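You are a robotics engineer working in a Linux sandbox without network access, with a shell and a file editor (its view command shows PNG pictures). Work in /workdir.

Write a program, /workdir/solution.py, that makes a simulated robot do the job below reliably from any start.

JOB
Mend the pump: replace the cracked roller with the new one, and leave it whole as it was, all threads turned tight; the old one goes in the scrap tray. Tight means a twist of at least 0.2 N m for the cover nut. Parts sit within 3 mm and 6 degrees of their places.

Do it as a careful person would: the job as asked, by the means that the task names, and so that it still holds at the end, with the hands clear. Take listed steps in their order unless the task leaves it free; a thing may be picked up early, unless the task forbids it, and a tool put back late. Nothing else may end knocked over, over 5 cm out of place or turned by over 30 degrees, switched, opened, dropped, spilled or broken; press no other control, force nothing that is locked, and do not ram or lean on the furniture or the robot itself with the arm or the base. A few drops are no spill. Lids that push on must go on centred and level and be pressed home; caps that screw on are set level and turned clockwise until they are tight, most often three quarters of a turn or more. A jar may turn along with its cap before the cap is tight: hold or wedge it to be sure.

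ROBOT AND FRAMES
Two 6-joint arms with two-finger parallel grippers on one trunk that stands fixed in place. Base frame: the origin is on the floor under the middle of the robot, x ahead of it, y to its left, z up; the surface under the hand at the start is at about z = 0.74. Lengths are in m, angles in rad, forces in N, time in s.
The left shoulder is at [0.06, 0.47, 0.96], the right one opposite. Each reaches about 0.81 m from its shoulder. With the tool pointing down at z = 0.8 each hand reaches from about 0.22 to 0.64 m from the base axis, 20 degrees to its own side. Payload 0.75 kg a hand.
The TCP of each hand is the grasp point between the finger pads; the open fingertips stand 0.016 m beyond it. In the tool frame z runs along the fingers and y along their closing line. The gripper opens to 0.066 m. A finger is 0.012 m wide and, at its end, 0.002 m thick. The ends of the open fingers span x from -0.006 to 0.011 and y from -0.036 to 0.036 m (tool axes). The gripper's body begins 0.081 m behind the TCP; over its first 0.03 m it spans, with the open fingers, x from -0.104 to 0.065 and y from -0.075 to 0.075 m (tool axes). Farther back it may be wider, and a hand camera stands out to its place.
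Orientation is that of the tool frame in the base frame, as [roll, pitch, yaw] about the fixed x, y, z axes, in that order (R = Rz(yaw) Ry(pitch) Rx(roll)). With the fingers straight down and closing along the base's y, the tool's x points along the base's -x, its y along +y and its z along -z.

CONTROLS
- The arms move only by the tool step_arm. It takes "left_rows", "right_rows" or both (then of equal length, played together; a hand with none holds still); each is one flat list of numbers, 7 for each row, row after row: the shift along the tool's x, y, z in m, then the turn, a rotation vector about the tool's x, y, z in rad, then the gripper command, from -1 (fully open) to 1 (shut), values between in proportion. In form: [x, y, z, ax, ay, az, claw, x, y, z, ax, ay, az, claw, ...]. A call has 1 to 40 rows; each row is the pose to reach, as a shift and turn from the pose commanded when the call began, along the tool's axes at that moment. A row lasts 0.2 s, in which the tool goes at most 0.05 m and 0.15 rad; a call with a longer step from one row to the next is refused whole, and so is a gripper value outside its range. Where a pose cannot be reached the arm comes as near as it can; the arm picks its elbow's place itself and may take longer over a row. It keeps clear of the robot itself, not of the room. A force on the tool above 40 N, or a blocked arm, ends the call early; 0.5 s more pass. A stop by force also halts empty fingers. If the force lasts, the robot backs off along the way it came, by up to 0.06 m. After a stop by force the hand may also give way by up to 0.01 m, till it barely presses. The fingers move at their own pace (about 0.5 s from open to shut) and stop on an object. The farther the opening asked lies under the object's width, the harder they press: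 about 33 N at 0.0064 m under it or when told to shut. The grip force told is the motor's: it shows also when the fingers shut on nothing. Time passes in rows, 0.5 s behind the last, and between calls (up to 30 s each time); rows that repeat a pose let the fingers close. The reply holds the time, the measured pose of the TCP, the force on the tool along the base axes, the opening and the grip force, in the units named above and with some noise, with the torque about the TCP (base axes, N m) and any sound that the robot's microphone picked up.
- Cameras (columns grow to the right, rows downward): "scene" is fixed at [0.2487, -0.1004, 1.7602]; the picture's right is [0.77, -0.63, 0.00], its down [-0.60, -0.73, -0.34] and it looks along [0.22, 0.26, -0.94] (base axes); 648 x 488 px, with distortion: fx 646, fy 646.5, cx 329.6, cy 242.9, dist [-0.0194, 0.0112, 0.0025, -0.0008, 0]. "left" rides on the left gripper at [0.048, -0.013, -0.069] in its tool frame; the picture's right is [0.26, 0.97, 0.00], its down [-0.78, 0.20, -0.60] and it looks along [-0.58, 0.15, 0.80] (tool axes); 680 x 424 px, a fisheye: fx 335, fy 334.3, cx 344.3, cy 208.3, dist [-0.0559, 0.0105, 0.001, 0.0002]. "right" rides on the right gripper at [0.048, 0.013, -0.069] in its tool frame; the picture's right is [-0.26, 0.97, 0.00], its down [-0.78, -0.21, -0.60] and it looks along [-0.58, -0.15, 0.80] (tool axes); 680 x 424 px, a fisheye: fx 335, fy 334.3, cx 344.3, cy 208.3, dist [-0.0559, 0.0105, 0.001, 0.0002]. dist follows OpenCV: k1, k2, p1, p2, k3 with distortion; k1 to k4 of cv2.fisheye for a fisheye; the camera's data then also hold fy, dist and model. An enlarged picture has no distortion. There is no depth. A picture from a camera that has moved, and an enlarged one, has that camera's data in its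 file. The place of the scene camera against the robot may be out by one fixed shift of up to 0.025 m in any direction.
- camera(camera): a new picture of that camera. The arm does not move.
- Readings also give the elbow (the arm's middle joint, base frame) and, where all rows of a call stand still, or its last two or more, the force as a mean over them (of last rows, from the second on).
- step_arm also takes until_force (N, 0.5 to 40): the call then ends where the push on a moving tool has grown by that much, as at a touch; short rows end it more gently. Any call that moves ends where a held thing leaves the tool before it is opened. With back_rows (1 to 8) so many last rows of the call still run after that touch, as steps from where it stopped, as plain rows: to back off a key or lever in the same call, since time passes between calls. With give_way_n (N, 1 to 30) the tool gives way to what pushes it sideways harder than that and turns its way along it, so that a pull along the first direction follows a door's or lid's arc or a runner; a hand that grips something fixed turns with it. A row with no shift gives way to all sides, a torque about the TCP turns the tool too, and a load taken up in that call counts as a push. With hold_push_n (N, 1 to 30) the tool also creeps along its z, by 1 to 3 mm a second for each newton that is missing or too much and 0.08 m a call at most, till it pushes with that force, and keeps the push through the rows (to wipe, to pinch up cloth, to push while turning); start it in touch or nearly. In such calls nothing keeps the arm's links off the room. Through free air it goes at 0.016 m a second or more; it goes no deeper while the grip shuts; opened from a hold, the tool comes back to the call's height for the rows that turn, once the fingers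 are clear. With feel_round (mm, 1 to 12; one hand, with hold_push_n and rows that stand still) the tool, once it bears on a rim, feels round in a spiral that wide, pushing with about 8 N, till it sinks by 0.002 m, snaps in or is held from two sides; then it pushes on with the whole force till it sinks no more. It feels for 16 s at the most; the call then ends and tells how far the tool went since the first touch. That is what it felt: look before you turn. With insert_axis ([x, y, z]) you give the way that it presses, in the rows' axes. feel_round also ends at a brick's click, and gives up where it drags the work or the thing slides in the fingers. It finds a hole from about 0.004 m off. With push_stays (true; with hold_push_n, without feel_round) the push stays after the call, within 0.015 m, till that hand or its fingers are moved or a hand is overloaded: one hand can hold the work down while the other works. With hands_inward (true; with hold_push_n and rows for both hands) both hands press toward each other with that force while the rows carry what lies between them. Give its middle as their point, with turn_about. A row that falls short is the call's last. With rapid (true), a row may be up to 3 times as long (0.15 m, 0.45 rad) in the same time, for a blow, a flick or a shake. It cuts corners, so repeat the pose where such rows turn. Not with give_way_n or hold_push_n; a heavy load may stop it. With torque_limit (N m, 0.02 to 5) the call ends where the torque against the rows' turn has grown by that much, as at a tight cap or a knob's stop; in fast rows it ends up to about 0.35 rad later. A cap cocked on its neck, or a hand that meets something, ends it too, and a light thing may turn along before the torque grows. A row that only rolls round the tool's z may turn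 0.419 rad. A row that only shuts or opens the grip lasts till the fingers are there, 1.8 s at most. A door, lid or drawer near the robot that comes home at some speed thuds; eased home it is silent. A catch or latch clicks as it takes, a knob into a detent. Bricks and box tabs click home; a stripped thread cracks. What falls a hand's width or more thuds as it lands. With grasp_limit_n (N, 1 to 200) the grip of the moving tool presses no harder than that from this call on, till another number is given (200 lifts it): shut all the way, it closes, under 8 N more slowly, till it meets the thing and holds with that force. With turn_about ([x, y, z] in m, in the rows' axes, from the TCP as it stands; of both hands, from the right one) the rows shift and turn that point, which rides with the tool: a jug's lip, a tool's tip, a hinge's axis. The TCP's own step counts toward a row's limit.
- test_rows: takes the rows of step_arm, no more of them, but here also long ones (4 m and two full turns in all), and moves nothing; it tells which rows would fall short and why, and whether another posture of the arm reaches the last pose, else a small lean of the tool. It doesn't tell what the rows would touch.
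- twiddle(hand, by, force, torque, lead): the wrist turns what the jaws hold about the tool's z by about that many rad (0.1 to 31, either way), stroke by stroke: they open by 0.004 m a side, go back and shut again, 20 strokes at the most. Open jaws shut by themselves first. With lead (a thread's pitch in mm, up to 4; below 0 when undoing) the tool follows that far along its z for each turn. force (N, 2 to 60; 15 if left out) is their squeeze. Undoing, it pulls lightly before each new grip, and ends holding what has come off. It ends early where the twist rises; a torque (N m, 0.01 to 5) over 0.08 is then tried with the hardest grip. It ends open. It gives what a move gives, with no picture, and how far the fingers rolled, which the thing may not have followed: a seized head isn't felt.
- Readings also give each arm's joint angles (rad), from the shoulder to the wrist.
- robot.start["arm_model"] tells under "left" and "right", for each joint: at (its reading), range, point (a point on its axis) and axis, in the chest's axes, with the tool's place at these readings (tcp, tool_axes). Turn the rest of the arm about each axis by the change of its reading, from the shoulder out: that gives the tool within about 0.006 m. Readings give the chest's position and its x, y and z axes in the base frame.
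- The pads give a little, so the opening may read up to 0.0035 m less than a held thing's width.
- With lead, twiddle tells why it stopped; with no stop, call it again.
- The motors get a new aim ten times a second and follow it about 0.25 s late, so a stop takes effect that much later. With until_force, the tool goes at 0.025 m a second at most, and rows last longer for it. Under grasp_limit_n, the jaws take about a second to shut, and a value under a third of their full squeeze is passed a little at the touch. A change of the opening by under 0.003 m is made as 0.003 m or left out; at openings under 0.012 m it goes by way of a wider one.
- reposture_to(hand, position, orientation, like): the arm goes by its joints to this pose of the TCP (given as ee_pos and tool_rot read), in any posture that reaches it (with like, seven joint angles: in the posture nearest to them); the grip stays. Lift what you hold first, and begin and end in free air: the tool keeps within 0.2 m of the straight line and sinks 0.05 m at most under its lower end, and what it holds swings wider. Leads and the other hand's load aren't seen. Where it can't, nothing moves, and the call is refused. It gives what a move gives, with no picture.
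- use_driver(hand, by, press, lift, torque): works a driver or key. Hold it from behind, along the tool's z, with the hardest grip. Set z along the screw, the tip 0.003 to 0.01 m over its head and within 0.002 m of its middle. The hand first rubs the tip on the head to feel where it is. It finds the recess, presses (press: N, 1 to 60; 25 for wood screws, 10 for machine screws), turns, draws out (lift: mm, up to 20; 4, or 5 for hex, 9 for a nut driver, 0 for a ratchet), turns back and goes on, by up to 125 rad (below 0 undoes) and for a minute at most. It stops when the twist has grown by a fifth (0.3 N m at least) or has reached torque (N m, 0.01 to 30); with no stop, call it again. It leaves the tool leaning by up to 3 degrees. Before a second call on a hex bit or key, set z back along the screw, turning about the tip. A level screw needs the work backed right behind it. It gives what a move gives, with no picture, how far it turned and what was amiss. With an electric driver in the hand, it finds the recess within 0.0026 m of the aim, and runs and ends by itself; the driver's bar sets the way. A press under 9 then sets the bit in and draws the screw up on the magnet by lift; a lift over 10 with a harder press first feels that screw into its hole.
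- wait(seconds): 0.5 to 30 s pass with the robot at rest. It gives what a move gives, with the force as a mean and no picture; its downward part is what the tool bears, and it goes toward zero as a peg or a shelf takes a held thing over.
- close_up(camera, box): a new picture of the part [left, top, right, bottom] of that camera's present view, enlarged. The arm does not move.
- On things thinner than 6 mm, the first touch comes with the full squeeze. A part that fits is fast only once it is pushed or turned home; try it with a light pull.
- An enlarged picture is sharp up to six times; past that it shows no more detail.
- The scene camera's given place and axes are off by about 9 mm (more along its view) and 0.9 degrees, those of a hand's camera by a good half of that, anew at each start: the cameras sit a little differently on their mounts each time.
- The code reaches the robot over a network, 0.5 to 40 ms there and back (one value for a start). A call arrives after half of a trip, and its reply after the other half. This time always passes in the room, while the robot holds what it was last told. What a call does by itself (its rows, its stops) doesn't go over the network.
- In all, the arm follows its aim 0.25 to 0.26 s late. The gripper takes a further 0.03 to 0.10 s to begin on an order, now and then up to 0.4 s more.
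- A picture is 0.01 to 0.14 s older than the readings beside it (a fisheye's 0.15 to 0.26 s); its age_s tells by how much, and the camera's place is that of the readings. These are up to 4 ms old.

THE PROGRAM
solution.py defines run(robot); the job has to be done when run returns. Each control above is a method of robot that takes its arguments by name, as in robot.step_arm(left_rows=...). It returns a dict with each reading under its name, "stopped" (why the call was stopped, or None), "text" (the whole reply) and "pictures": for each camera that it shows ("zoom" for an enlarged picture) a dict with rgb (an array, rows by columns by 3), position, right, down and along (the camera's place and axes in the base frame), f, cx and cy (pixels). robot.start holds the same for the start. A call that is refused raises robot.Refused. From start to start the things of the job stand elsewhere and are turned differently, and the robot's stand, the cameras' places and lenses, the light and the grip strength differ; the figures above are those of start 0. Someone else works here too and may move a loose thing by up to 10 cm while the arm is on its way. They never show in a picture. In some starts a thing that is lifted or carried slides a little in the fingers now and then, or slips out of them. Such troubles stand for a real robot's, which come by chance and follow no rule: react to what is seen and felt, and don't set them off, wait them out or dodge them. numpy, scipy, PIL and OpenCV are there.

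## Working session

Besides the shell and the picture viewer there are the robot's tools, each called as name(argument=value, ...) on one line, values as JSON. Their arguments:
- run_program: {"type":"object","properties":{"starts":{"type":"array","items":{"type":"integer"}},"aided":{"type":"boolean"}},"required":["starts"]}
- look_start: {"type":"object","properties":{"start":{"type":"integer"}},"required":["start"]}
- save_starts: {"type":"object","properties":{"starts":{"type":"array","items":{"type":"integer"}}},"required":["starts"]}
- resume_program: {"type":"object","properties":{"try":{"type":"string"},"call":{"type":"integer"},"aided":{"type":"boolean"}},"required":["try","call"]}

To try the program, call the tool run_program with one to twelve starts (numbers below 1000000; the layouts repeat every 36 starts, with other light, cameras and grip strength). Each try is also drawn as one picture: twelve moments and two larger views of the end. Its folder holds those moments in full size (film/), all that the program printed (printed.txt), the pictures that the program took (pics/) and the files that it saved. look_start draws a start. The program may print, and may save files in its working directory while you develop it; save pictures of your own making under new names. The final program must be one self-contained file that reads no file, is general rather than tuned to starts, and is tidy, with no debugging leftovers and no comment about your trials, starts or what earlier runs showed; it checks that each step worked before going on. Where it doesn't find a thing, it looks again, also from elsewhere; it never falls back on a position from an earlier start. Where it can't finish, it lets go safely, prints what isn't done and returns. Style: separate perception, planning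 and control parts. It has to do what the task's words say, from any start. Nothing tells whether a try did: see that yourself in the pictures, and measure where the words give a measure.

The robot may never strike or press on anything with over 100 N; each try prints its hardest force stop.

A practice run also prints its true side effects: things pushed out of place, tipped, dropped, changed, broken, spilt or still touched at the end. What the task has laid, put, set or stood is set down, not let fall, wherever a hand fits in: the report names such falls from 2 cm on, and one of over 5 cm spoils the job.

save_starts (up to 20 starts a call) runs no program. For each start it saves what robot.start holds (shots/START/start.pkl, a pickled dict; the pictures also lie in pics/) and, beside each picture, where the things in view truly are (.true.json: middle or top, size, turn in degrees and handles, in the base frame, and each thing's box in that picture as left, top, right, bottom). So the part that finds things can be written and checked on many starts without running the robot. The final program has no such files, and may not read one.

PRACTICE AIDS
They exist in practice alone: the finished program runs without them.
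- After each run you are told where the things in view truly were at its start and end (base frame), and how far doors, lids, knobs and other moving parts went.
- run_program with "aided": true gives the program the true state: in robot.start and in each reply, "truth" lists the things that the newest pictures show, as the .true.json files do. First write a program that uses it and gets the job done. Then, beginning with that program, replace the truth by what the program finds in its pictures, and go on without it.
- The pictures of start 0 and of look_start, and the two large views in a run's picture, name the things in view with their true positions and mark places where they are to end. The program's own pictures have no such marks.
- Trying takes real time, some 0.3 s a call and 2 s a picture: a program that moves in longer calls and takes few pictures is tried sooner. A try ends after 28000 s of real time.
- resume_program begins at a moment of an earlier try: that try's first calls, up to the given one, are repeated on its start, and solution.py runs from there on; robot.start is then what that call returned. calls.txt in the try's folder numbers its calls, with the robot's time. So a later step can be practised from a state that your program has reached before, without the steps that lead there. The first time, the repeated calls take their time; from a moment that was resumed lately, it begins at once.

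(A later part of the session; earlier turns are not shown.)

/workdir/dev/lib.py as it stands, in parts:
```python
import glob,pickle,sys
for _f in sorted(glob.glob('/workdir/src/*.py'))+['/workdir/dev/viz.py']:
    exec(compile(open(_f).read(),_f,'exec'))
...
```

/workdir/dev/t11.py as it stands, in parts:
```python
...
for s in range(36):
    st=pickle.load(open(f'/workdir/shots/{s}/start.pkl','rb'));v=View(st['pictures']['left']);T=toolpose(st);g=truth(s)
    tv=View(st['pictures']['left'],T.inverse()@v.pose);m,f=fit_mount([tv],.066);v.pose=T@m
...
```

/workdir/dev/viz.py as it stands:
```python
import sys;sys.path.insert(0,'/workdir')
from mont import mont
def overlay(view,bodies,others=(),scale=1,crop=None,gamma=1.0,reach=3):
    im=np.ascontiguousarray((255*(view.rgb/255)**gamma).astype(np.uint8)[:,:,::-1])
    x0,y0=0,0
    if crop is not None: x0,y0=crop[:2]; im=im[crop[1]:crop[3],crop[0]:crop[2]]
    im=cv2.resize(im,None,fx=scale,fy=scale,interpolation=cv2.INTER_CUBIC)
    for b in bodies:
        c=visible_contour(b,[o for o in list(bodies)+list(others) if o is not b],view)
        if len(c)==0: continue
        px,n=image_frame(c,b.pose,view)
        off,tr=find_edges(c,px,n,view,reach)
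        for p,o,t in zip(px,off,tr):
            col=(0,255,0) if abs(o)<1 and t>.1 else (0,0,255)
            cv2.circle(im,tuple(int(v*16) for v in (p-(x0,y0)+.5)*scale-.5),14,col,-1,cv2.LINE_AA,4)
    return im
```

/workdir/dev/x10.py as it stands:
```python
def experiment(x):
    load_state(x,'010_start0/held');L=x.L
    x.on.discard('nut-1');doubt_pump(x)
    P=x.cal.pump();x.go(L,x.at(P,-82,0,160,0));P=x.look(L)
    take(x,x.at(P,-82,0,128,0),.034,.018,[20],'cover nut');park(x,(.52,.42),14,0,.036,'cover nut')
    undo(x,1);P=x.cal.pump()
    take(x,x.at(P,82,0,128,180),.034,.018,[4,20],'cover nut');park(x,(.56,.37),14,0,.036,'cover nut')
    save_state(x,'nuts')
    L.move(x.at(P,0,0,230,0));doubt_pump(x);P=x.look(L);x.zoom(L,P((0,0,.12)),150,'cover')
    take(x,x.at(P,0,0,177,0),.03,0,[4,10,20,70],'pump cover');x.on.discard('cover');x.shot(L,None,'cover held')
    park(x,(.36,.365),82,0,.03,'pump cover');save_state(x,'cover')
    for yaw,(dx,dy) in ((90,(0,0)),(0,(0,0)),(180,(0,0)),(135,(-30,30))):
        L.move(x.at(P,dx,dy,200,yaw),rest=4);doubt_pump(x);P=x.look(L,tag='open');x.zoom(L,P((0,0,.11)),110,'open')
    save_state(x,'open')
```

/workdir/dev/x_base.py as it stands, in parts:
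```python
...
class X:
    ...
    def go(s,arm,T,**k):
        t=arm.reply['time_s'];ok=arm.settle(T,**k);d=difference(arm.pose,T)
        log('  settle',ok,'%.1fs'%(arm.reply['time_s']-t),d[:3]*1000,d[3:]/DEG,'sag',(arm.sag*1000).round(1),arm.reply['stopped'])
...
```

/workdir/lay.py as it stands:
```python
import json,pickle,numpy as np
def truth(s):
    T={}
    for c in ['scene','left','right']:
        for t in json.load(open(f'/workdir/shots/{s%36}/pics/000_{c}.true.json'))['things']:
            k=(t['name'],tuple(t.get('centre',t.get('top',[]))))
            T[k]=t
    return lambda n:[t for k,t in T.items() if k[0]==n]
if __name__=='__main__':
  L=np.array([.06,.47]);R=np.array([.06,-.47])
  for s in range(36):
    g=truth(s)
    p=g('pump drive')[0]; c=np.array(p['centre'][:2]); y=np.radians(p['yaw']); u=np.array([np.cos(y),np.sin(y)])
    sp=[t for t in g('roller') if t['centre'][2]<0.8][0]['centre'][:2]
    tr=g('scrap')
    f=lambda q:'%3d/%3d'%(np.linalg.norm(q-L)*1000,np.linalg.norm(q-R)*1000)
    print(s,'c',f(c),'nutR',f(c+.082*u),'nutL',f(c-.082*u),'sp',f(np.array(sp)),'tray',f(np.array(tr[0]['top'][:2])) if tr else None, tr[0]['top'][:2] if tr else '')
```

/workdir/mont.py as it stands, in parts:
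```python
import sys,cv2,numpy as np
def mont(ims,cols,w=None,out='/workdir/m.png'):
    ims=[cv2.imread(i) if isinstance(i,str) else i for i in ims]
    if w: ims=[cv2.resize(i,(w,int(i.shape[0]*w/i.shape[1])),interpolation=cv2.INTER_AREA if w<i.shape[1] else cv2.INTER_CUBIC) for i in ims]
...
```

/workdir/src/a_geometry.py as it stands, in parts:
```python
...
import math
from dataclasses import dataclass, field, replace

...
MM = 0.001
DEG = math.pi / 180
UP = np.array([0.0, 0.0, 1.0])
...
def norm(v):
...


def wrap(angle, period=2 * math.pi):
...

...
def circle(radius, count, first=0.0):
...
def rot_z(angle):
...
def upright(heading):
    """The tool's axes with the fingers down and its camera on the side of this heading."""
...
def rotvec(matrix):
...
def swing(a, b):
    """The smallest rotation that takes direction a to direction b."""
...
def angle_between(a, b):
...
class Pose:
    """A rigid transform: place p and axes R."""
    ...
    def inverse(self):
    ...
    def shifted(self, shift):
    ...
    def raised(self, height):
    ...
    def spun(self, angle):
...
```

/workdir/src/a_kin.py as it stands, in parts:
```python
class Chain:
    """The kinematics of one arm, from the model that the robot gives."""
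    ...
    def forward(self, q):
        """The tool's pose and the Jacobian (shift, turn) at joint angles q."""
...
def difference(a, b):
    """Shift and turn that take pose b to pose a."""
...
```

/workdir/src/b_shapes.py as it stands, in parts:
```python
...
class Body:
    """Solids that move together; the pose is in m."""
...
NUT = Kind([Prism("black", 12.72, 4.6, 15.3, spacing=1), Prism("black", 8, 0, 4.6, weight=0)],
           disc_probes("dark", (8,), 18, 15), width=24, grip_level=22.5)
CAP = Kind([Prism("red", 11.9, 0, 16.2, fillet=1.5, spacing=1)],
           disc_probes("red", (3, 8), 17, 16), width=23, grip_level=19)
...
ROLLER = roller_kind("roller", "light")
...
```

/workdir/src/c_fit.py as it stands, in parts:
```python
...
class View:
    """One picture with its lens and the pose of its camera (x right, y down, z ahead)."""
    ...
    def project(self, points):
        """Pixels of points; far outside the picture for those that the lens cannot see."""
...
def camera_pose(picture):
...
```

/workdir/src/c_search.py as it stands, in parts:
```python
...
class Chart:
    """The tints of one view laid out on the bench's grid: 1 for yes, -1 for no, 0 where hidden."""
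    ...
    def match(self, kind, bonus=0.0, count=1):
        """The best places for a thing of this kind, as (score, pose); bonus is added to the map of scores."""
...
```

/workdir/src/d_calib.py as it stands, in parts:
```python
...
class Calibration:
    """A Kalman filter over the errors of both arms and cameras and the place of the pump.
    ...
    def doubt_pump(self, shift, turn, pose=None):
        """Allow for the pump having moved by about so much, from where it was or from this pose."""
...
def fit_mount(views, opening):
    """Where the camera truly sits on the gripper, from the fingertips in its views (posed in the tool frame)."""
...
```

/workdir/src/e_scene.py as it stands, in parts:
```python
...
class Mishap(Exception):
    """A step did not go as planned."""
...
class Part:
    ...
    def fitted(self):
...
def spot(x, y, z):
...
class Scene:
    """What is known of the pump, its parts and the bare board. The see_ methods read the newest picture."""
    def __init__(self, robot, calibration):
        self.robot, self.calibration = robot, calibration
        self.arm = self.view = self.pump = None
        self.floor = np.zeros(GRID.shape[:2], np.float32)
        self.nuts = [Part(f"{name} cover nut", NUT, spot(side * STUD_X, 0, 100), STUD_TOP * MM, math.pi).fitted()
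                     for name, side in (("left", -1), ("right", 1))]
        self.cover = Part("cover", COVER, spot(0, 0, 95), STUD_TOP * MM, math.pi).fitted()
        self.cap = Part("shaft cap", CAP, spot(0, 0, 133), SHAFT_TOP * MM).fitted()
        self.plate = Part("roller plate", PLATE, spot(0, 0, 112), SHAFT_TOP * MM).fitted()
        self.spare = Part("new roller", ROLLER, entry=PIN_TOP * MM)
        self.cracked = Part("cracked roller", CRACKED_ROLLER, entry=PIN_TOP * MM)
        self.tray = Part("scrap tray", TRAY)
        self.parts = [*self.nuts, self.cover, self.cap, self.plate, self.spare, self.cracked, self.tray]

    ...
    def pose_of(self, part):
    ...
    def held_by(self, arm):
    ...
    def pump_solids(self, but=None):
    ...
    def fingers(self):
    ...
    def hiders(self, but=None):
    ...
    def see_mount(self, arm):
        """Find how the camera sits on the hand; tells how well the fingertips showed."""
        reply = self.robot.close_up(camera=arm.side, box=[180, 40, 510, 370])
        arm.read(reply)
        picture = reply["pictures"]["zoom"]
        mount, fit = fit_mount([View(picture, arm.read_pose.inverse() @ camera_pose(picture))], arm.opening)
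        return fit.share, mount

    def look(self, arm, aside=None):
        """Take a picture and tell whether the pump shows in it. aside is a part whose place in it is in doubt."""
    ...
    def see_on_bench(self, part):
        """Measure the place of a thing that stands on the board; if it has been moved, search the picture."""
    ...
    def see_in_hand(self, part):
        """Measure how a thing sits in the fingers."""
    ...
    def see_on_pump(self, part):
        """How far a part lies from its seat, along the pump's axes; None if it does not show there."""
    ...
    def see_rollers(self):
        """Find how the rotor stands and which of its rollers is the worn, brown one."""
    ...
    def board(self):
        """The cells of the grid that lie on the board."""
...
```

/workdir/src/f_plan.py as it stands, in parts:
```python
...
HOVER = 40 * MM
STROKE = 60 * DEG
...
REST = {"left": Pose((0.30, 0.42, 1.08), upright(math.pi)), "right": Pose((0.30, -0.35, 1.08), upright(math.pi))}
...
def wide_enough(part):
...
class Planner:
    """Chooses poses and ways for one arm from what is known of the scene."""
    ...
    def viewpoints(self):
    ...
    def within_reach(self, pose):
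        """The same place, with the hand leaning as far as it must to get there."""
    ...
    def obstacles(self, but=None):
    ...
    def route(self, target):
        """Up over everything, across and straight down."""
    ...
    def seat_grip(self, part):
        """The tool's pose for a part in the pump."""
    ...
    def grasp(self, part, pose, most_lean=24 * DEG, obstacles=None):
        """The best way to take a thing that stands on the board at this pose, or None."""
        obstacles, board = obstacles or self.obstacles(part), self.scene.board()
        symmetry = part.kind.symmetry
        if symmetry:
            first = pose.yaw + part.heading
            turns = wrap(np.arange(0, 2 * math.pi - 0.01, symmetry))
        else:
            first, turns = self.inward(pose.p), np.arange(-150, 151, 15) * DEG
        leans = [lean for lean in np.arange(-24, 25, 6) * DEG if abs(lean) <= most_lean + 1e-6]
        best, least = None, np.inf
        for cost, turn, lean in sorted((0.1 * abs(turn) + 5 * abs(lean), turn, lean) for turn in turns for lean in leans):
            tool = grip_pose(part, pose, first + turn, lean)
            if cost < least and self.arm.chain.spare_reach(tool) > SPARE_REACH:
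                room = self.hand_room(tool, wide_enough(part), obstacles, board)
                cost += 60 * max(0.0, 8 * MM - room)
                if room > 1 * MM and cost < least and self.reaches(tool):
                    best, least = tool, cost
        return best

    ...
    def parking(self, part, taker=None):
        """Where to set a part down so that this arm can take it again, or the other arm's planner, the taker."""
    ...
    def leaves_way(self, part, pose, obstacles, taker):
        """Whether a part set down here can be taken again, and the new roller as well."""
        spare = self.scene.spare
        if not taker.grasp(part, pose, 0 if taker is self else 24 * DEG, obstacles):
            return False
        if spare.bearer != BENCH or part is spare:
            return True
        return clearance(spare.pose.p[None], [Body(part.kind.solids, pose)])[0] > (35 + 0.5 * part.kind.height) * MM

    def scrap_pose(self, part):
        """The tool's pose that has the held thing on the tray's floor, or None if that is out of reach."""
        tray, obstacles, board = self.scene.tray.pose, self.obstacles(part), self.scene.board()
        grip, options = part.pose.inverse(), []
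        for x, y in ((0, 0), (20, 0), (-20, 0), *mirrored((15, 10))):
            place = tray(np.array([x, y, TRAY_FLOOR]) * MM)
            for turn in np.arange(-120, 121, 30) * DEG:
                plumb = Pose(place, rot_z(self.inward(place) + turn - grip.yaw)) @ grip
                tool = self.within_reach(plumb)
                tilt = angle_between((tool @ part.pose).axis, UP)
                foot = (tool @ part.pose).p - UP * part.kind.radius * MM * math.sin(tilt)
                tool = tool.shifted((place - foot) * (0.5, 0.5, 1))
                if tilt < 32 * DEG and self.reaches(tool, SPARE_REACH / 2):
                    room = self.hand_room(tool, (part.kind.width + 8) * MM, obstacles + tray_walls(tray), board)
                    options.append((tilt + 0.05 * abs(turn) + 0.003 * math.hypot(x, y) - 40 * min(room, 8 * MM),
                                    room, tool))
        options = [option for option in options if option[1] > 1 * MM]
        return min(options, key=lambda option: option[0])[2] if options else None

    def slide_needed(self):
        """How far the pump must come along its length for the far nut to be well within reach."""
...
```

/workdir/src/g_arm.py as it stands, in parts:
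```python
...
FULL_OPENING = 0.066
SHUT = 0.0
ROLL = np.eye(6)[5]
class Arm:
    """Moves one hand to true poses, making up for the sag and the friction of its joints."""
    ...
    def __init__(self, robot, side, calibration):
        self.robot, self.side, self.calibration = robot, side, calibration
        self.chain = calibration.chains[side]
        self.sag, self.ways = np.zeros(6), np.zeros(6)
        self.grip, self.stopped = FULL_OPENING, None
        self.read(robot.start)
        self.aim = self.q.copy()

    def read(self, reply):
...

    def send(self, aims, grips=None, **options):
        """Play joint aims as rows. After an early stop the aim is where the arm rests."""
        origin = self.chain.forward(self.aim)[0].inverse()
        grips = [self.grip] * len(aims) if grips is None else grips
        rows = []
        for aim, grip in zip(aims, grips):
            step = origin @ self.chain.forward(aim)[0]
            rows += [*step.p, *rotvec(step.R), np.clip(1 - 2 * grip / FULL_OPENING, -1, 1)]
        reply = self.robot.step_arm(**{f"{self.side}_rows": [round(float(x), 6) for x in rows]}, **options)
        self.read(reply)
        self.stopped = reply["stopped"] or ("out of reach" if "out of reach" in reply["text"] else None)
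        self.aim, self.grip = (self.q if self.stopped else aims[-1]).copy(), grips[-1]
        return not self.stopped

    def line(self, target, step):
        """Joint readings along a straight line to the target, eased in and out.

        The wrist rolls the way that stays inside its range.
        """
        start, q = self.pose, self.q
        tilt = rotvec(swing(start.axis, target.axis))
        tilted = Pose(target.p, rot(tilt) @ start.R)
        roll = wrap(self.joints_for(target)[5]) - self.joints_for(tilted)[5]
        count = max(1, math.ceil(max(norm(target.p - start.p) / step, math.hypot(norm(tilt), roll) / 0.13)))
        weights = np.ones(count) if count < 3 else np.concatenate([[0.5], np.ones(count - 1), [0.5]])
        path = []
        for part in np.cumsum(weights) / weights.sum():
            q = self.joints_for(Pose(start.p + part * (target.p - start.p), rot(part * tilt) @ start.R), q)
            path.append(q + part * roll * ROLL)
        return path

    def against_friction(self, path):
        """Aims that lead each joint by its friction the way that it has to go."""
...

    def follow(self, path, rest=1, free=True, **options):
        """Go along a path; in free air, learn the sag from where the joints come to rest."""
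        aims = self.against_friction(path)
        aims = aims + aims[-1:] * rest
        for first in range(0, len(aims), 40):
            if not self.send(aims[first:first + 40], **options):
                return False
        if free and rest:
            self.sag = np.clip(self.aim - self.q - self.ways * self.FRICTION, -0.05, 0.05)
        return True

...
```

```bash
cd /workdir; python3 - <<'E'
def sub(f,a,b):
    s=open(f).read();assert a in s,(f,a);open(f,'w').write(s.replace(a,b,1))
sub('src/f_plan.py','''        tray, obstacles, board = self.scene.tray.pose, self.obstacles(part), self.scene.board()''','''        tray, obstacles, board = self.scene.tray.pose, self.obstacles(self.scene.tray), self.scene.board()''')
sub('src/f_plan.py','''(part.kind.width + 8) * MM, obstacles + tray_walls(tray), board)''','''wide_enough(part), obstacles, board)''')
s=open('src/g_arm.py').read()
a=s.index('    def send(');b=s.index('    def line(')
s=s[:a]+'''    def send(self, aims, grips=None, may_stop=False, **options):
        """Play joint aims as rows and tell whether they ran to the end. After a stop the aim is where the arm rests."""
        origin = self.chain.forward(self.aim)[0].inverse()
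        grips = [self.grip] * len(aims) if grips is None else grips
        rows = []
        for aim, grip in zip(aims, grips):
            step = origin @ self.chain.forward(aim)[0]
            rows += [*step.p, *rotvec(step.R), np.clip(1 - 2 * grip / FULL_OPENING, -1, 1)]
        reply = self.robot.step_arm(**{f"{self.side}_rows": [round(float(x), 6) for x in rows]}, **options)
        self.read(reply)
        stopped = reply["stopped"] or ("out of reach" if "out of reach" in reply["text"] else None)
        self.aim, self.grip = (self.q if stopped else aims[-1]).copy(), grips[-1]
        if stopped and not may_stop:
            raise Mishap(stopped)
        return not stopped

'''+s[b:]
s=s.replace("self.grip, self.stopped = FULL_OPENING, None","self.grip = FULL_OPENING")
a=s.index('    def follow(')
s=s[:a]+'''    def follow(self, path, rest=1, free=True):
        """Go along a path; in free air, learn the sag from where the joints come to rest."""
        aims = self.against_friction(path)
        lead = difference(self.chain.forward(aims[0])[0], self.chain.forward(self.aim)[0])
        count = math.ceil(max(norm(lead[:3]) / 0.04, norm(lead[3:]) / 0.14, 1))
        aims = [*np.linspace(self.aim, aims[0], count + 1)[1:-1], *aims, *aims[-1:] * rest]
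        for first in range(0, len(aims), 40):
            self.send(aims[first:first + 40])
        if free and rest:
            self.sag = np.clip(self.aim - self.q - self.ways * self.FRICTION, -0.05, 0.05)

    def move(self, target, step=0.03, rest=2, free=True):
        self.follow(self.line(target, step), rest, free)

    def settle(self, target, within=0.6 * MM, height=1.5 * MM, tries=6):
        """Go to a pose and correct till the readings agree with it."""
        change = difference(target, self.pose)
        if norm(change[:3]) > 5 * MM or norm(change[3:]) > 2 * DEG:
            self.move(target, 0.012)
        scale = 1 / np.array([within, within, height, 0.8 * DEG, 0.8 * DEG, 0.8 * DEG])
        for _ in range(tries):
            miss = difference(target, self.pose) * scale
            if max(norm(miss[:2]), abs(miss[2]), norm(miss[3:])) < 1:
                return
            slopes = self.chain.forward(self.q)[1] * scale[:, None]
            change = np.linalg.solve(slopes.T @ slopes + np.diag(self.CAUTION ** -2), slopes.T @ miss)
            self.follow([self.q + 0.85 * change])
        if norm(difference(target, self.pose)[:3]) > 4 * MM:
            raise Mishap("the hand does not get to its place")

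    def slack(self):
        """The aim at which no joint pushes either way."""
        self.ways = np.zeros(6)
        return self.q + self.sag

    def set_grip(self, opening, rows=1):
        self.send([self.aim] * rows, [opening] * rows)

    def let_go(self, opening):
        """Take the strain off, then open."""
        self.send([self.slack()] * 4, [self.grip] * 2 + [opening] * 2, may_stop=True)
        if self.opening < opening - 3 * MM:
            self.set_grip(opening, 3)
'''
open('src/g_arm.py','w').write(s)
E
cat > src/h_hand.py <<'E'


# ============================================================================ control: the skills of a hand

THREAD = 6 * MM
STROKES_PER_THREAD = 36
TIGHT, TIGHT_ENOUGH = 0.34, 0.25
NUDGES = np.vstack([np.zeros((2, 2)), circle(1.5 * MM, 4)[[0, 2, 1, 3]]])


class Hand:
    """What one hand can do. Each skill raises Mishap where it does not come off."""

    def __init__(self, arm, scene):
        self.arm, self.scene, self.plan = arm, scene, Planner(arm, scene)

    # ---- going and looking

    def travel(self, target):
        *way, last = self.plan.route(target) if self.scene.pump else [target]
        for pose in way:
            self.arm.move(pose, rest=0)
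        self.arm.move(last, 0.02, rest=3)

    def rise(self, height):
        self.arm.move(self.plan.within_reach(self.arm.pose.raised(height)), 0.01)

    def rest(self):
        self.travel(REST[self.arm.side])

    def calibrate(self):
        """Find how the camera sits on the hand, against a background on which the fingertips show."""
        if self.arm.side in self.scene.calibration.mounts:
            return
        self.arm.set_grip(FULL_OPENING)
        fits = []
        for pose in self.plan.viewpoints():
            self.travel(pose)
            fits.append(self.scene.see_mount(self.arm))
            if fits[-1][0] > 0.78:
                break
        self.scene.calibration.mounts[self.arm.side] = max(fits, key=lambda fit: fit[0])[1]

    def search(self, *things, views=1):
        """Look from one viewpoint after another till these things have been seen, and the pump so many times."""
        missing = list(things)
        for pose in self.plan.viewpoints():
            self.travel(pose)
            views -= self.scene.look(self.arm)
            missing = [thing for thing in missing if not (self.scene.pump and self.scene.see_on_bench(thing))]
            if not missing and views <= 0:
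                return
        raise Mishap(f"the {missing[0].name if missing else 'pump'} is not to be found")

    def look_at_pump(self, aside=None):
        if not self.scene.look(self.arm, aside):
            raise Mishap("the pump does not show")
        held = self.scene.held_by(self.arm)
        if held:
            self.check_grip(held)
            self.scene.see_in_hand(held)

    def look_at(self, thing):
        self.scene.look(self.arm)
        if not self.scene.see_on_bench(thing):
            thing.bearer = None
            raise Mishap(f"the {thing.name} is no longer where it was")

    def close_in(self, goal, look):
        """Go to a pose that depends on what is seen, till a look from there agrees with it."""
        for _ in range(4):
            target = goal()
            self.travel(self.plan.within_reach(target))
            look()
            if norm((goal().p - target.p)[:2]) < 7 * MM:
                return
        raise Mishap("the goal keeps moving")

    def over_seat(self, part):
        self.arm.set_grip(wide_enough(part))
        self.close_in(lambda: self.plan.seat_grip(part).raised(HOVER), lambda: self.look_at_pump(part))

    # ---- taking and putting

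    def check_grip(self, part):
        if abs(self.arm.opening - part.kind.width * MM) > 3 * MM:
            raise Mishap(f"the {part.name} is not in the fingers as it should be")

    def grip(self, part, goal, look):
        """Come down round a part, make sure that it is still there, and shut the fingers on it."""
        target = goal()
        self.arm.settle(target.raised(20 * MM), within=1.2 * MM, height=3 * MM)
        self.arm.settle(target)
        look()
        if norm(goal().p - target.p) > 4 * MM:
            raise Mishap(f"the {part.name} has moved")
        self.arm.settle(goal())
        self.arm.set_grip(SHUT, 3)
        self.check_grip(part)

    def hold(self, part):
        pose = self.scene.pose_of(part)
        self.scene.put(part, self.arm, pose)
        part.pose = part.pose.shifted(part.pose.p * (0, -1, 0))

    def foot_level(self, part):
        return self.scene.pump.inverse()(self.scene.pose_of(part).p)[2]

    def take_from_pump(self, part):
        self.over_seat(part)
        self.grip(part, lambda: self.plan.seat_grip(part), lambda: self.look_at_pump(part))
        self.hold(part)
        self.draw_off(part)

    def draw_off(self, part):
        """Lift a part straight off its pin or stud."""
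        start = self.arm.pose
        for _ in range(12):
            if self.foot_level(part) > part.entry + 4 * MM:
                return self.check_grip(part)
            risen = self.arm.pose.p[2] - start.p[2]
            self.arm.move(start.raised(risen + (5 if risen < 4 * MM else 10) * MM), 0.003, rest=1)
        raise Mishap(f"the {part.name} does not come off")

    def take_from_bench(self, part):
        """Pick a part up; tells whether the hand could stand upright for it."""
        def goal():
            nonlocal chosen, standing
            if not chosen or norm(part.pose.p - standing.p) > 6 * MM:
                chosen, standing = self.plan.grasp(part, part.pose), part.pose
            if not chosen:
                raise Mishap(f"there is no way to get at the {part.name}")
            return chosen.shifted(part.pose.p - standing.p).spun(
                wrap(part.pose.yaw - standing.yaw, part.kind.symmetry) if part.kind.symmetry else 0)

        if part.bearer != BENCH:
            self.search(part)
        chosen = standing = None
        self.arm.set_grip(wide_enough(part))
        self.close_in(lambda: goal().raised(HOVER), lambda: self.look_at(part))
        self.grip(part, goal, lambda: self.look_at(part))
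        self.hold(part)
        self.rise(25 * MM)
        self.check_grip(part)
        return angle_between(chosen.axis, -UP) < 3 * DEG

    def set_down(self, part, tool):
        """Lower the held part till the ground takes it, at about this pose of the tool, and let go."""
        self.travel(self.plan.within_reach(tool.raised(22 * MM)))
        self.check_grip(part)
        self.arm.settle(tool.raised(8 * MM), within=2 * MM, height=2 * MM)
        for depth in np.arange(1, 14, 3) * MM:
            self.arm.move(tool.raised(-depth), 0.003, rest=1, free=False)
            if self.arm.pose.p[2] - tool.p[2] + depth > 3 * MM:
                break
        self.check_grip(part)
        pose = self.scene.pose_of(part)
        self.arm.let_go(wide_enough(part))
        self.scene.put(part, BENCH, Pose(pose.p, swing(pose.axis, UP) @ pose.R))
        self.rise(HOVER)

    def park(self, part, taker=None):
        self.set_down(part, self.plan.parking(part, taker) @ part.pose.inverse())
        self.look_at(part)

    def put_in_pump(self, part, above_seat=0.0, push=6 * MM):
        """Lead the held part over its pin or stud and down to rest; push is how far the aim may lead it."""
        def tool(level, nudge=(0, 0)):
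            seated = self.plan.seated(part).shifted((*nudge, level - part.seat.p[2]))
            return seated @ part.pose.inverse()

        rest = part.seat.p[2] + above_seat
        top = max(solid.top for solid in self.scene.pump_solids()) * MM
        self.close_in(lambda: tool(top + 22 * MM), self.look_at_pump)
        for nudge in NUDGES:
            self.close_in(lambda: tool(part.entry + 12 * MM), self.look_at_pump)
            self.arm.settle(tool(part.entry + 4 * MM, nudge), within=0.5 * MM)
            if self.lower(part, lambda level: tool(level, nudge), rest, push):
                break
            self.draw_off(part)
        else:
            raise Mishap(f"the {part.name} does not go on")
        self.check_grip(part)
        self.arm.let_go(wide_enough(part))
        part.bearer, part.pose = PUMP, part.seat.raised(above_seat)

    def lower(self, part, tool, rest, push):
        """Go down in stages; tells whether the part got to rest rather than stood on something."""
        level = part.entry + 3 * MM
        while True:
            level = min(max(level - 6 * MM, rest - 2.5 * MM), level - 2.5 * MM)
            self.arm.move(tool(level), 0.003, rest=1, free=False)
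            foot = self.foot_level(part)
            if foot - level > (push if foot < part.entry - 4 * MM else 5 * MM) or level < rest - push + 4 * MM:
                return abs(foot - rest) < 2.2 * MM

    def offset_from_seat(self, part):
        """How far a part is from its seat, seen from where the hand is or else from a little higher."""
        for _ in range(3):
            self.look_at_pump(part)
            offset = self.scene.see_on_pump(part)
            if offset is not None:
                return offset
            self.rise(15 * MM)
        raise Mishap(f"the {part.name} does not show in its place")

    # ---- turning the nuts

    def nut_height(self, nut):
        nut.pose = nut.seat.raised(float(np.clip(self.offset_from_seat(nut)[2], 0, THREAD)))
        return nut.pose.p[2] - nut.seat.p[2]

    def begin_stroke(self, nut, way):
        """Open fingers round the nut, turned back by half a stroke; way is 1 to undo and -1 to do up."""
        self.arm.settle(self.plan.seat_grip(nut).spun(-way * STROKE / 2))
        return self.arm.slack()

    def spin(self, nut, way, strokes=4):
        """Turn a nut by some quick strokes of the wrist, with a light grip."""
        start = self.begin_stroke(nut, way)
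        aims = [start + way * STROKE * third / 3 * ROLL for third in (0, 1, 2, 3, 3, 3, 2, 1, 0, 0)]
        grips = [(NUT.width - (4 if way > 0 else 2.5)) * MM] * 5 + [(NUT.width + 7) * MM] * 5
        if not self.arm.send(aims * strokes, grips * strokes, may_stop=True):
            self.arm.let_go(grips[-1])

    def unscrew(self, nut):
        """Turn a nut till it has risen by its thread and rises no more."""
        self.over_seat(nut)
        self.arm.settle(self.plan.seat_grip(nut))
        height = self.nut_height(nut)
        for _ in range(14):
            before = height
            self.spin(nut, 1)
            self.spin(nut, 1)
            height = self.nut_height(nut)
            if height > THREAD - 1 * MM and height - before < 0.6 * MM:
                return
        raise Mishap(f"the {nut.name} does not come loose")

    def run_down(self, nut):
        """Spin a nut down to within about a turn of its seat."""
        for _ in range(12):
            left = int((self.nut_height(nut) - 1 * MM) / THREAD * STROKES_PER_THREAD)
            if left < 3:
                return
            for strokes in (min(left, 4), min(left - 4, 4)):
                if strokes > 0:
                    self.spin(nut, -1, strokes)
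        raise Mishap(f"the {nut.name} does not take its thread")

    def tighten(self, nut):
        """Turn a nut stroke by stroke till it meets the cover, then slowly till it is tight."""
        bearing = False
        for _ in range(24):
            start = self.begin_stroke(nut, -1)
            self.arm.send([start] * 3, [SHUT] * 3)
            self.check_grip(nut)
            if bearing:
                twist = self.wring()
                bearing = twist > 0.12
            else:
                twist = 0.0
                aims = [start - STROKE * sixth / 6 * ROLL for sixth in range(1, 7)]
                bearing = not self.arm.send(aims, may_stop=True, torque_limit=0.15)
            self.arm.let_go((NUT.width + 7) * MM)
            if twist >= TIGHT_ENOUGH:
                nut.fitted()
                return
        raise Mishap(f"the {nut.name} does not get tight")

    def wring(self):
        """Twist the gripped nut in small steps, and tell the twist that it bore in the end (N m)."""
        self.arm.send([self.arm.aim] * 3)
        zero, twists = self.arm.torque[2], []
        for _ in range(int(STROKE / (1.5 * DEG))):
            self.arm.send([self.arm.aim - 1.5 * DEG * ROLL] * 3)
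            twists.append(self.arm.torque[2] - zero)
            if np.mean(twists[-2:]) > TIGHT or np.sum(np.array(twists) > TIGHT_ENOUGH) > 10:
                break
        return float(np.mean(twists[-2:]))

    def slide_pump(self, distance):
        """Slide the pump along its length, held by the near nut."""
        nut = self.scene.nuts[0]
        self.over_seat(nut)
        self.grip(nut, lambda: self.plan.seat_grip(nut), lambda: self.look_at_pump(nut))
        start, pump = self.arm.pose, self.scene.pump
        self.arm.move(start.shifted(distance * pump.R[:, 0]), 0.003, free=False)
        self.arm.let_go(wide_enough(nut))
        self.scene.pump = pump.shifted((self.arm.pose.p - start.p) * (1, 1, 0))
        self.scene.calibration.doubt_pump(4 * MM, 3 * DEG, self.scene.pump)
        self.rise(HOVER)
        self.look_at_pump()
E
cat > src/i_job.py <<'E'


# ============================================================================ the job

ATTEMPTS = 5


class Job:
    """The steps of the repair. Each goes by the state of the scene, so it can be tried again."""

    def __init__(self, robot):
        start = robot.start
        chest = Pose(start["chest position"], np.array(start["chest axes"]).T)
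        calibration = Calibration({side: Chain(start["arm_model"][side], chest) for side in ("left", "right")})
        self.scene = Scene(robot, calibration)
        self.left, self.right = (Hand(Arm(robot, side, calibration), self.scene) for side in ("left", "right"))
        self.hand, self.slid = self.left, 0.0

    def steps(self):
        scene = self.scene
        return [("find the pump, the new roller and the scrap tray", self.survey),
                ("bring the pump within reach", self.draw_pump_near),
                *((f"take off the {part.name}", partial(self.remove, part))
                  for part in (*scene.nuts, scene.cover, scene.cap, scene.plate)),
                ("put the cracked roller in the scrap tray", self.scrap),
                *((f"fit the {part.name}", partial(self.install, part))
                  for part in (scene.spare, scene.plate, scene.cap, scene.cover)),
                *((f"screw on the {nut.name}", partial(self.screw_on, nut)) for nut in scene.nuts[::-1]),
                ("slide the pump back to its place", self.return_pump)]

    def use(self, hand):
        """Work with this hand from now on; the other one gets out of the way."""
        if hand is not self.hand:
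            self.hand.rest()
            self.hand = hand
        return hand

    def survey(self):
        self.right.rest()
        self.left.calibrate()
        self.left.search(self.scene.spare, self.scene.tray, views=3)

    def draw_pump_near(self):
        for _ in range(3):
            distance = self.left.plan.slide_needed()
            if not distance:
                return
            before = self.scene.pump
            self.left.slide_pump(-distance - 3 * MM)
            self.slid += float((before.p - self.scene.pump.p) @ before.R[:, 0])
        raise Mishap("the pump does not come nearer")

    def return_pump(self):
        if self.slid > 15 * MM:
            before = self.scene.pump
            self.left.slide_pump(self.slid)
            self.slid -= float((self.scene.pump.p - before.p) @ before.R[:, 0])
            self.screw_on(self.scene.nuts[0])

    def remove(self, part):
        hand = self.use(self.left)
        if part.bearer == PUMP:
            if part.kind is NUT:
                hand.unscrew(part)
            hand.take_from_pump(part)
        if part.bearer is hand.arm:
            hand.park(part)
        if part.bearer is None:
            hand.search(part)

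    def find_cracked_roller(self):
        hand, scene = self.use(self.left), self.scene
        for heading in (270, 180, 225):
            hand.close_in(lambda: scene.pump @ Pose(spot(0, 0, 185).p, upright(heading * DEG)), hand.look_at_pump)
            if scene.see_rollers():
                return
        raise Mishap("no roller looks cracked")

    def scrap(self):
        scene, roller = self.scene, self.scene.cracked
        if not roller.seat:
            self.find_cracked_roller()
        if scene.tray.bearer is None:
            self.hand.search(scene.tray)
        if roller.bearer == PUMP:
            self.use(self.left).take_from_pump(roller)
        elif roller.bearer is not self.hand.arm:
            if roller.bearer is None:
                self.hand.search(roller)
            self.pick_with_nearer_hand(roller)
        if self.hand is self.left and not self.left.plan.scrap_pose(roller):
            self.left.park(roller, self.right.plan)
            self.pick_with_nearer_hand(roller)
        self.deliver(roller)

    def pick_with_nearer_hand(self, roller):
        hand = self.use(self.right if self.right.plan.grasp(roller, roller.pose) else self.left)
        if hand.arm.side not in self.scene.calibration.mounts:
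            hand.calibrate()
            hand.search(roller, views=2)
        hand.take_from_bench(roller)

    def deliver(self, roller):
        hand, tray = self.hand, self.scene.tray

        def goal():
            tool = hand.plan.scrap_pose(roller)
            if not tool:
                raise Mishap("the scrap tray is out of reach")
            return tool

        hand.travel(hand.plan.within_reach(goal().raised(90 * MM)))
        hand.look_at(tray)
        hand.set_down(roller, goal())
        roller.bearer = self.scene.tray

    def install(self, part):
        hand = self.use(self.left)
        if part.bearer == PUMP:
            hand.take_from_pump(part)
        elif part.bearer is not hand.arm and not hand.take_from_bench(part):
            hand.park(part)
            hand.take_from_bench(part)
        hand.put_in_pump(part, push=(12 if part.kind is CAP else 6) * MM)
        hand.rise(20 * MM)
        if norm(hand.offset_from_seat(part)) > 2 * MM:
            raise Mishap(f"the {part.name} is not home")

    def screw_on(self, nut):
        hand = self.use(self.left)
        if nut.bearer == PUMP:
            hand.over_seat(nut)
        else:
            if nut.bearer is not hand.arm:
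                hand.take_from_bench(nut)
            hand.put_in_pump(nut, above_seat=THREAD)
        hand.run_down(nut)
        hand.tighten(nut)
        hand.rise(20 * MM)
        if norm(hand.offset_from_seat(nut)) > 1.8 * MM:
            raise Mishap(f"the {nut.name} is not home")

    def recover(self):
        """Get clear after a mishap and see afresh how things stand."""
        hand, scene = self.hand, self.scene
        held = scene.held_by(hand.arm)
        if held:
            hand.arm.set_grip(SHUT, 2)
            if hand.arm.opening < held.kind.width * MM / 2:
                held.bearer = held = None
        if not held:
            hand.arm.let_go(max(hand.arm.opening, 36 * MM))
        hand.search()
        if held:
            hand.park(held)

    def attempt(self, step):
        """Try a step some times; gives the reason why it failed, or None."""
        reason = None
        for _ in range(ATTEMPTS):
            try:
                if reason:
                    self.recover()
                return step()
            except (Mishap, self.scene.robot.Refused) as mishap:
                reason = str(mishap)
                print("Mishap:", reason)
        return reason

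    def run(self):
        steps = self.steps()
        for number, (name, step) in enumerate(steps):
            reason = self.attempt(step)
            if reason:
                print(f"Could not {name}: {reason}. Not done: {'; '.join(name for name, _ in steps[number:])}.")
                self.attempt(self.recover)
                break
        else:
            print("The pump is mended and closed, and the cracked roller is in the scrap tray.")
        self.attempt(self.hand.rest)


def run(robot):
    Job(robot).run()
E
sed -i 's/^from dataclasses import dataclass, field, replace/from dataclasses import dataclass, field, replace\nfrom functools import partial/' src/a_geometry.py
cat > dev/wrap.py <<'E'
import pickle,time,traceback,io,os
np.set_printoptions(precision=1,suppress=True,linewidth=200)
LOGF=None;DEV=dict(job=None,n=0,truth=None,depth=0,sends=[])
def log(*a):
    global LOGF
    LOGF=LOGF or open('log.txt','w')
    print(' '*DEV['depth']+' '.join(map(str,a)),file=LOGF,flush=True)
KINDS={k:v for k,v in list(globals().items()) if isinstance(v,Kind)}
CLASSES={k:v for k,v in list(globals().items()) if isinstance(v,type) and v.__module__==Pose.__module__}
class Pk(pickle.Pickler):
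    def persistent_id(s,o):
        if o is DEV.get('robot'): return 'robot'
        if isinstance(o,View): return 'none'
        if isinstance(o,dict) and 'text' in o and 'time_s' in o: return 'reply'
        if isinstance(o,Kind): return [k for k,v in KINDS.items() if v is o][0]
        if isinstance(o,type) and CLASSES.get(o.__name__) is o: return o.__name__
class Un(pickle.Unpickler):
    def persistent_load(s,k): return {'robot':DEV.get('robot'),'none':None,'reply':{'time_s':0}}.get(k) if k in('robot','none','reply') else globals()[k]
def _red(s,o):
    if CLASSES.get(type(o).__name__) is type(o) and not isinstance(o,(Kind,View)):
        import copyreg
        return copyreg._reconstructor,(type(o),object,None),o.__dict__
    return NotImplemented
Pk.reducer_override=_red
def dumps(o):
    b=io.BytesIO();Pk(b).dump(o);return b.getvalue()
def loads(b): return Un(io.BytesIO(b)).load()
def nm(a):
    if isinstance(a,Part): return a.name
    if isinstance(a,Pose): return str(a.p*1000)
    if isinstance(a,np.ndarray): return str(a*1000)
    if isinstance(a,float): return '%.4f'%a
    if isinstance(a,(int,str,bool,np.bool_)) or a is None: return str(a)
    return '.'
def now(): return max(h.arm.reply['time_s'] for h in (DEV['job'].left,DEV['job'].right))
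def true_pump():
    p=[a for a in DEV['truth'] or [] if a['name']=='pump drive']
    if p: DEV['tp']=Pose(p[0]['centre'][:2]+[.75],rot_z(p[0]['yaw']*DEG))
    return DEV.get('tp')
def truth_of(part):
    sc=DEV['job'].scene
    if not DEV['truth'] or not true_pump() or part.bearer is None or not sc.pump or isinstance(part.bearer,Part): return ''
    n={'cover':'pump cover','new roller':'roller'}.get(part.name,'cover nut' if part.kind is NUT else part.name)
    c=[a for a in DEV['truth'] if a['name']==n and 'centre' in a]
    if not c: return ''
    e=sc.pump.inverse()@sc.pose_of(part);T=DEV['tp'].inverse()
    a=min(c,key=lambda a:norm(T(a['centre'])-e.p));p=T(a['centre'])-UP*a['size'][2]/2
    return 'TRUE %s y%d t%d | est %s y%d t%.1f'%((p*1000).round(0),wrap(a['yaw']*DEG-DEV['tp'].yaw)/DEG,a['tilt'],e.p*1000,e.yaw/DEG,angle_between(e.axis,UP)/DEG)
def traced(cls,names,result=False):
    for n in names.split():
        def make(f,n):
            def g(s,*a,**k):
                if not result: log('>',n,*map(nm,a),'t=%.0f'%now())
                DEV['depth']+=1;t=time.process_time()
                try: r=f(s,*a,**k)
                finally: DEV['depth']-=1
                if result: log('=',n,*map(nm,a),'->',nm(r),*(['cpu %.1f'%(time.process_time()-t)] if time.process_time()-t>2 else []),*([truth_of(a[0])] if a and isinstance(a[0],Part) else []))
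                return r
            return g
        setattr(cls,n,make(getattr(cls,n),n))
_fit=fit_body
def fit_body(body,*a,**k):
    f=_fit(body,*a,**k);DEV.setdefault('fits',[]).append(f);return f
def fitinfo(f,change=True): return '%.2f/%d'%(f.share,f.count)+(' d%s %s'%(f.change[:3]*1000,f.change[3:]/DEG) if change else '')
_fp=Scene.fit_part
def _fit_part(s,*a):
    DEV['fits']=[];r=_fp(s,*a);log('. fit',a[0].name,fitinfo(max(DEV['fits'],key=lambda f:f.count)));return r
Scene.fit_part=_fit_part
_look=Scene.look
def _l(s,arm,aside=None):
    DEV['n']+=1;DEV['fits']=[];before=dumps((DEV['job'],aside,arm))
    r=_look(s,arm,aside);DEV['truth']=arm.reply.get('truth',DEV['truth'])
    pic=dict(arm.reply['pictures'][arm.side]);pic['rgb']=cv2.imencode('.png',np.asarray(pic['rgb'],np.uint8))[1]
    if DEV.get('record',True): pickle.dump(dict(job=before,reply={**arm.reply,'pictures':{arm.side:pic}}),open('look%03d.pkl'%DEV['n'],'wb'))
    log('# look',DEV['n'],r,' ; '.join(fitinfo(f,f is DEV['fits'][-1]) for f in DEV['fits']));return r
Scene.look=_l
_send=Arm.send
def _s(s,aims,*a,**k):
    try: return _send(s,aims,*a,**k)
    finally:
        r=s.reply;DEV['sends'].append((s.side,r['time_s'],s.aim,s.q,s.force,s.torque,s.sag,s.ways,s.opening));DEV['truth']=r.get('truth',DEV['truth'])
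        if r['stopped'] or r.get('heard') or 'out of reach' in r['text']: log('! t=%.1f'%r['time_s'],r['stopped'],r.get('heard'),'out of reach' in r['text'],'w %.1f'%(s.opening*1000),'F',s.force)
Arm.send=_s
_settle=Arm.settle
def _st(s,T,*a,**k):
    t=s.reply['time_s']
    try: return _settle(s,T,*a,**k)
    finally:
        d=difference(s.pose,T)
        if norm(d[:2])>k.get('within',.6*MM) or DEV.get('all'): log('~ settle %.0fs'%(s.reply['time_s']-t),d[:3]*1000,d[3:]/DEG)
Arm.settle=_st
_move=Arm.move
def _mv(s,T,step=.03,rest=2,free=True):
    _move(s,T,step,rest,free)
    if step<=.003: log('v off',(s.pose.p-T.p)*1000,'z %.1f'%((s.pose.p[2]-DEV['job'].scene.pump.p[2])*1000),'F',s.force,'w %.1f'%(s.opening*1000))
Arm.move=_mv
traced(Hand,'search take_from_pump take_from_bench set_down park put_in_pump unscrew run_down tighten slide_pump draw_off')
traced(Hand,'wring nut_height offset_from_seat hold lower',True)
traced(Scene,'see_on_bench see_in_hand see_rollers',True)
traced(Planner,'parking slide_needed scrap_pose',True)
_sm=Scene.see_mount
def _m(s,arm):
    r=_sm(s,arm);log('mount %.2f'%r[0]);return r
Scene.see_mount=_m
_steps=Job.steps
def _stp(s):
    def mk(i,name,f):
        def g():
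            open('step%02d.pkl'%i,'wb').write(dumps(s)) if not os.path.exists('step%02d.pkl'%i) else 0
            log('STEP',i,name,'t=%.1f'%now())
            try: return f()
            except Exception as e: log('MISHAP',repr(e),'t=%.0f'%now());raise
        return name,g
    return [mk(i,*x) for i,x in enumerate(_steps(s))][DEV.get('first',0):DEV.get('last',99)]
Job.steps=_stp
def run(robot):
    DEV['robot']=robot;DEV['truth']=robot.start.get('truth')
    try:
        if DEV.get('resume'):
            job=loads(open('/workdir/runs/%s/step%02d.pkl'%(DEV['resume'],DEV['first']),'rb').read())
            for h in (job.left,job.right): h.arm.read(robot.start)
        else: job=Job(robot)
        DEV['job']=job;job.run();log('END t=%.0f'%now())
    except Exception: log(traceback.format_exc());print('CRASH')
    pickle.dump(DEV['sends'],open('sends.pkl','wb'))
E
cat > dev/off.py <<'E'
import glob,pickle,sys,os
for _f in sorted(glob.glob('/workdir/src/*.py'))+['/workdir/dev/viz.py','/workdir/dev/wrap.py']:
    exec(compile(open(_f).read(),_f,'exec'))
from lay import truth
LOGF=sys.stdout;DEV['record']=False
class Fake:
    Refused=KeyError
    def __init__(s,reply): s.start=s.reply=reply
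    def camera(s,camera): return s.reply
def at_start(s):
    st=pickle.load(open(f'/workdir/shots/{s}/start.pkl','rb'));DEV['robot']=Fake(st);j=DEV['job']=Job(DEV['robot']);return j,st
def replay(run,n,look=True):
    d=pickle.load(open(glob.glob('/workdir/runs/%s*/look%03d.pkl'%(run,n))[0],'rb'));r=d['reply']
    for p in r['pictures'].values(): p['rgb']=cv2.imdecode(p['rgb'],-1)
    DEV['robot']=Fake(r);j,aside,arm=loads(d['job']);DEV['job']=j
    if look: j.scene.look(arm,aside)
    return j,j.scene
def show(sc,scale=1,crop=None):
    H=sc.hiders();return overlay(sc.view,H[1:],H[:1],scale,crop)
E
cat > dev/t13.py <<'E'
exec(open('/workdir/dev/off.py').read())
LOGF=open('/dev/null','w')
for s in range(36):
    j,st=at_start(s);sc=j.scene;arm=j.left.arm;g=truth(s);p=st['pictures']['left']
    m,f=fit_mount([View(p,arm.read_pose.inverse()@camera_pose(p))],.066);sc.calibration.mounts['left']=m
    t0=time.time();ok=sc.look(arm);fi=[fitinfo(f,False) for f in DEV['fits']]
    if not ok: print(s,'NO PUMP',fi);continue
    t=g('pump drive')[0];TP=Pose(t['centre'][:2]+[.75],rot_z(t['yaw']*DEG));out=[]
    for part,tr in ((sc.spare,[t for t in g('roller') if t['centre'][2]<0.8]),(sc.tray,g('scrap tray'))):
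        r=sc.see_on_bench(part);out.append((part.name[:5],fitinfo(DEV['fits'][-1],False),(sc.pump.inverse()(part.pose.p)-TP.inverse()(tr[0]['centre']))[:2]*1000 if r and tr else r))
    print(s,fi,(sc.pump.p-TP.p)*1000,*out,'%.1fs'%(time.time()-t0))
E
python3 dev/t13.py 2>&1 | sed 's/array//g'
```

```text
0 ['0.91/700'] [ 2.3 -1.7  4.8] ('new r', '0.14/25', False) ('scrap', '0.14/25', False) 0.8s
1 ['0.94/782'] [3.3 2.4 2. ] ('new r', '0.92/162', ([-1. ,  0.6])) ('scrap', '0.80/159', True) 0.7s
2 ['0.90/456'] [ 4.1 -6.2  1.6] ('new r', '0.84/127', ([-1.2,  0.8])) ('scrap', '0.84/127', False) 0.6s
3 ['0.88/589'] [-5.3  1.2  1.7] ('new r', '0.84/150', ([ 0. , -0.5])) ('scrap', '0.84/150', False) 0.6s
4 ['0.93/279'] [ 1.1  0.1 -0.5] ('new r', '0.16/29', False) ('scrap', '0.16/29', False) 0.7s
5 ['0.90/534'] [ 0.9 -1.3 -2.8] ('new r', '0.19/29', False) ('scrap', '0.36/27', False) 0.7s
6 ['0.92/757'] [ 0.6 -2.  -0.8] ('new r', '0.88/157', ([-0.5, -1.6])) ('scrap', '0.88/157', False) 0.6s
7 ['0.91/633'] [3.8 6.6 0.7] ('new r', '0.99/177', ([-0.5,  2.3])) ('scrap', '0.99/177', False) 0.6s
8 ['0.70/355'] [-9.3 -7.  -3. ] ('new r', '0.96/172', ([-1.5, -3.3])) ('scrap', '0.96/172', False) 0.6s
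9 ['0.91/720'] [-4.7 -5.2 -2.8] ('new r', '0.94/168', ([-0.8,  2.2])) ('scrap', '0.62/80', ([-1.4, 16.7])) 0.7s
10 ['0.84/580'] [-0.2  4.6 -0.3] ('new r', '0.84/151', ([-0.4,  0.7])) ('scrap', '0.84/151', False) 0.6s
11 ['0.91/388'] [ 2.2 -8.3  0.3] ('new r', '0.83/147', ([-1.7,  1.8])) ('scrap', '0.84/114', ([0.8, 2.6])) 0.7s
12 NO PUMP ['0.53/341', '0.52/336']
13 ['0.89/759'] [-2.3 -2.3  3. ] ('new r', '0.93/160', ([0.2, 0.3])) ('scrap', '0.80/158', True) 0.7s
14 ['0.89/693'] [1.9 2.9 6.8] ('new r', '0.80/142', ([0.1, 0.5])) ('scrap', '0.22/42', False) 0.8s
15 ['0.91/571'] [-1.7 -5.4  0.7] ('new r', '0.77/129', ([-1.2,  0.3])) ('scrap', '0.77/129', False) 0.6s
16 NO PUMP ['0.62/348', '0.62/350']
17 ['0.90/595'] [-0.6 -3.2  0.8] ('new r', '0.96/171', ([-0.7, -0.5])) ('scrap', '0.96/97', True) 0.6s
18 ['0.90/600'] [1.  0.  1.3] ('new r', '0.17/30', False) ('scrap', '0.17/30', False) 0.7s
19 ['0.91/746'] [3.6 6.5 2.3] ('new r', '0.19/35', False) ('scrap', '0.19/35', False) 0.7s
20 ['0.86/531'] [8.6 2.9 0.6] ('new r', '0.87/150', ([0.4, 0.1])) ('scrap', '0.87/150', False) 0.6s
21 ['0.88/562'] [-5.  -7.  -3.8] ('new r', '0.19/35', False) ('scrap', '0.19/35', False) 0.7s
22 ['0.94/643'] [1.8 1.2 0.9] ('new r', '0.92/160', ([-0.4, -1.1])) ('scrap', '0.63/55', ([13.9, -2.3])) 0.7s
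23 ['0.88/703'] [ 2.7 12.8  6. ] ('new r', '0.14/26', False) ('scrap', '0.99/196', ([2.2, 2.4])) 0.7s
24 ['0.89/633'] [-6.7 -7.4 -2.6] ('new r', '0.13/23', False) ('scrap', '0.13/23', False) 0.6s
25 ['0.88/731'] [-0.9 -0.9 -2.5] ('new r', '0.89/160', ([-0.8,  0.2])) ('scrap', '0.89/160', False) 0.6s
26 ['0.93/646'] [-2.4  1.7 -0.7] ('new r', '0.11/18', False) ('scrap', '0.99/197', True) 0.7s
27 ['0.82/428'] [ 2.3 -0.4  6.1] ('new r', '0.91/161', ([-0.5, -1.1])) ('scrap', '0.91/161', False) 0.6s
28 ['0.87/450'] [-0.2  5.5 -4.9] ('new r', '0.96/171', ([1.1, 1.2])) ('scrap', '0.96/171', False) 0.6s
29 ['0.90/600'] [ 2.8 -0.8  2.9] ('new r', '0.93/162', ([ 0.5, -0.5])) ('scrap', '0.93/162', False) 0.6s
30 NO PUMP ['0.33/110', '0.21/56']
31 ['0.90/649'] [-5.  -0.3  2.4] ('new r', '0.98/175', ([-1. ,  0.8])) ('scrap', '0.98/175', False) 0.7s
32 ['0.88/626'] [8.  6.9 0.2] ('new r', '0.87/156', ([0.2, 1.8])) ('scrap', '0.73/144', True) 0.6s
33 ['0.89/716'] [-12.2  -2.4  -2.4] ('new r', '0.90/161', ([-1.8,  1.5])) ('scrap', '0.90/161', False) 0.7s
34 ['0.83/701'] [-3.8  0.2 -0.4] ('new r', '0.96/173', ([-0.6,  0.4])) ('scrap', '0.98/79', ([0.9, 3.8])) 0.6s
35 ['0.85/441'] [-1.1 -1.6 -4.1] ('new r', '0.13/23', False) ('scrap', '0.13/23', False) 0.6s
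```

```bash
cd /workdir; cat > dev/t14.py <<'E'
exec(open('/workdir/dev/off.py').read())
LOGF=open('/dev/null','w');ims=[]
for s in map(int,sys.argv[1:]):
    j,st=at_start(s);sc=j.scene;arm=j.left.arm;g=truth(s);p=st['pictures']['left']
    m,f=fit_mount([View(p,arm.read_pose.inverse()@camera_pose(p))],.066);sc.calibration.mounts['left']=m
    ok=sc.look(arm)
    if ok:
        im=show(sc);c=Chart(sc.view,sc.level,sc.hiders()).match(ROLLER,sc.board()-1.,3);print(s,[(round(a,2),b.p*1000) for a,b in c],[t['centre'] for t in g('roller') if t['centre'][2]<0.8])
        for a,b in c: cv2.circle(im,tuple(sc.view.project(b((0,0,.03))).astype(int)),12,(0,0,255))
    else: im=overlay(sc.view,[Body(sc.pump_solids(),DEV['fits'][0].pose)],[sc.fingers()])
    ims.append(im)
mont(ims,3)
E
python3 dev/t14.py 0 4 18 19 21 23 12 16 30
```

```text
0 [(1.0, array([591. , 309. , 753.9])), (0.99, array([594. , 348. , 753.9])), (1.0, array([582. , 189. , 753.9]))] [[0.555, 0.234, 0.765]]
4 [(0.76, array([564. , 498. , 749.5])), (0.66, array([477. , 501. , 749.5])), (0.69, array([576. , 378. , 749.5]))] [[0.337, 0.4, 0.765]]
18 [(1.0, array([642. , 381. , 751.1])), (1.0, array([621. , 171. , 751.1])), (1.0, array([633. , 279. , 751.1]))] [[0.558, 0.145, 0.765]]
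19 [(1.0, array([429., -96., 752.])), (0.99, array([408., -96., 752.])), (0.98, array([450., -96., 752.]))] [[0.566, 0.093, 0.765]]
21 [(1.0, array([387. , -72. , 745.8])), (1.0, array([441. , -75. , 745.8])), (1.0, array([408. , -72. , 745.8]))] [[0.334, 0.228, 0.765]]
23 [(0.98, array([ 321. , -150. ,  754.5])), (0.99, array([ 402. , -147. ,  754.5])), (0.97, array([ 381. , -147. ,  754.5]))] [[0.273, 0.165, 0.765]]
```

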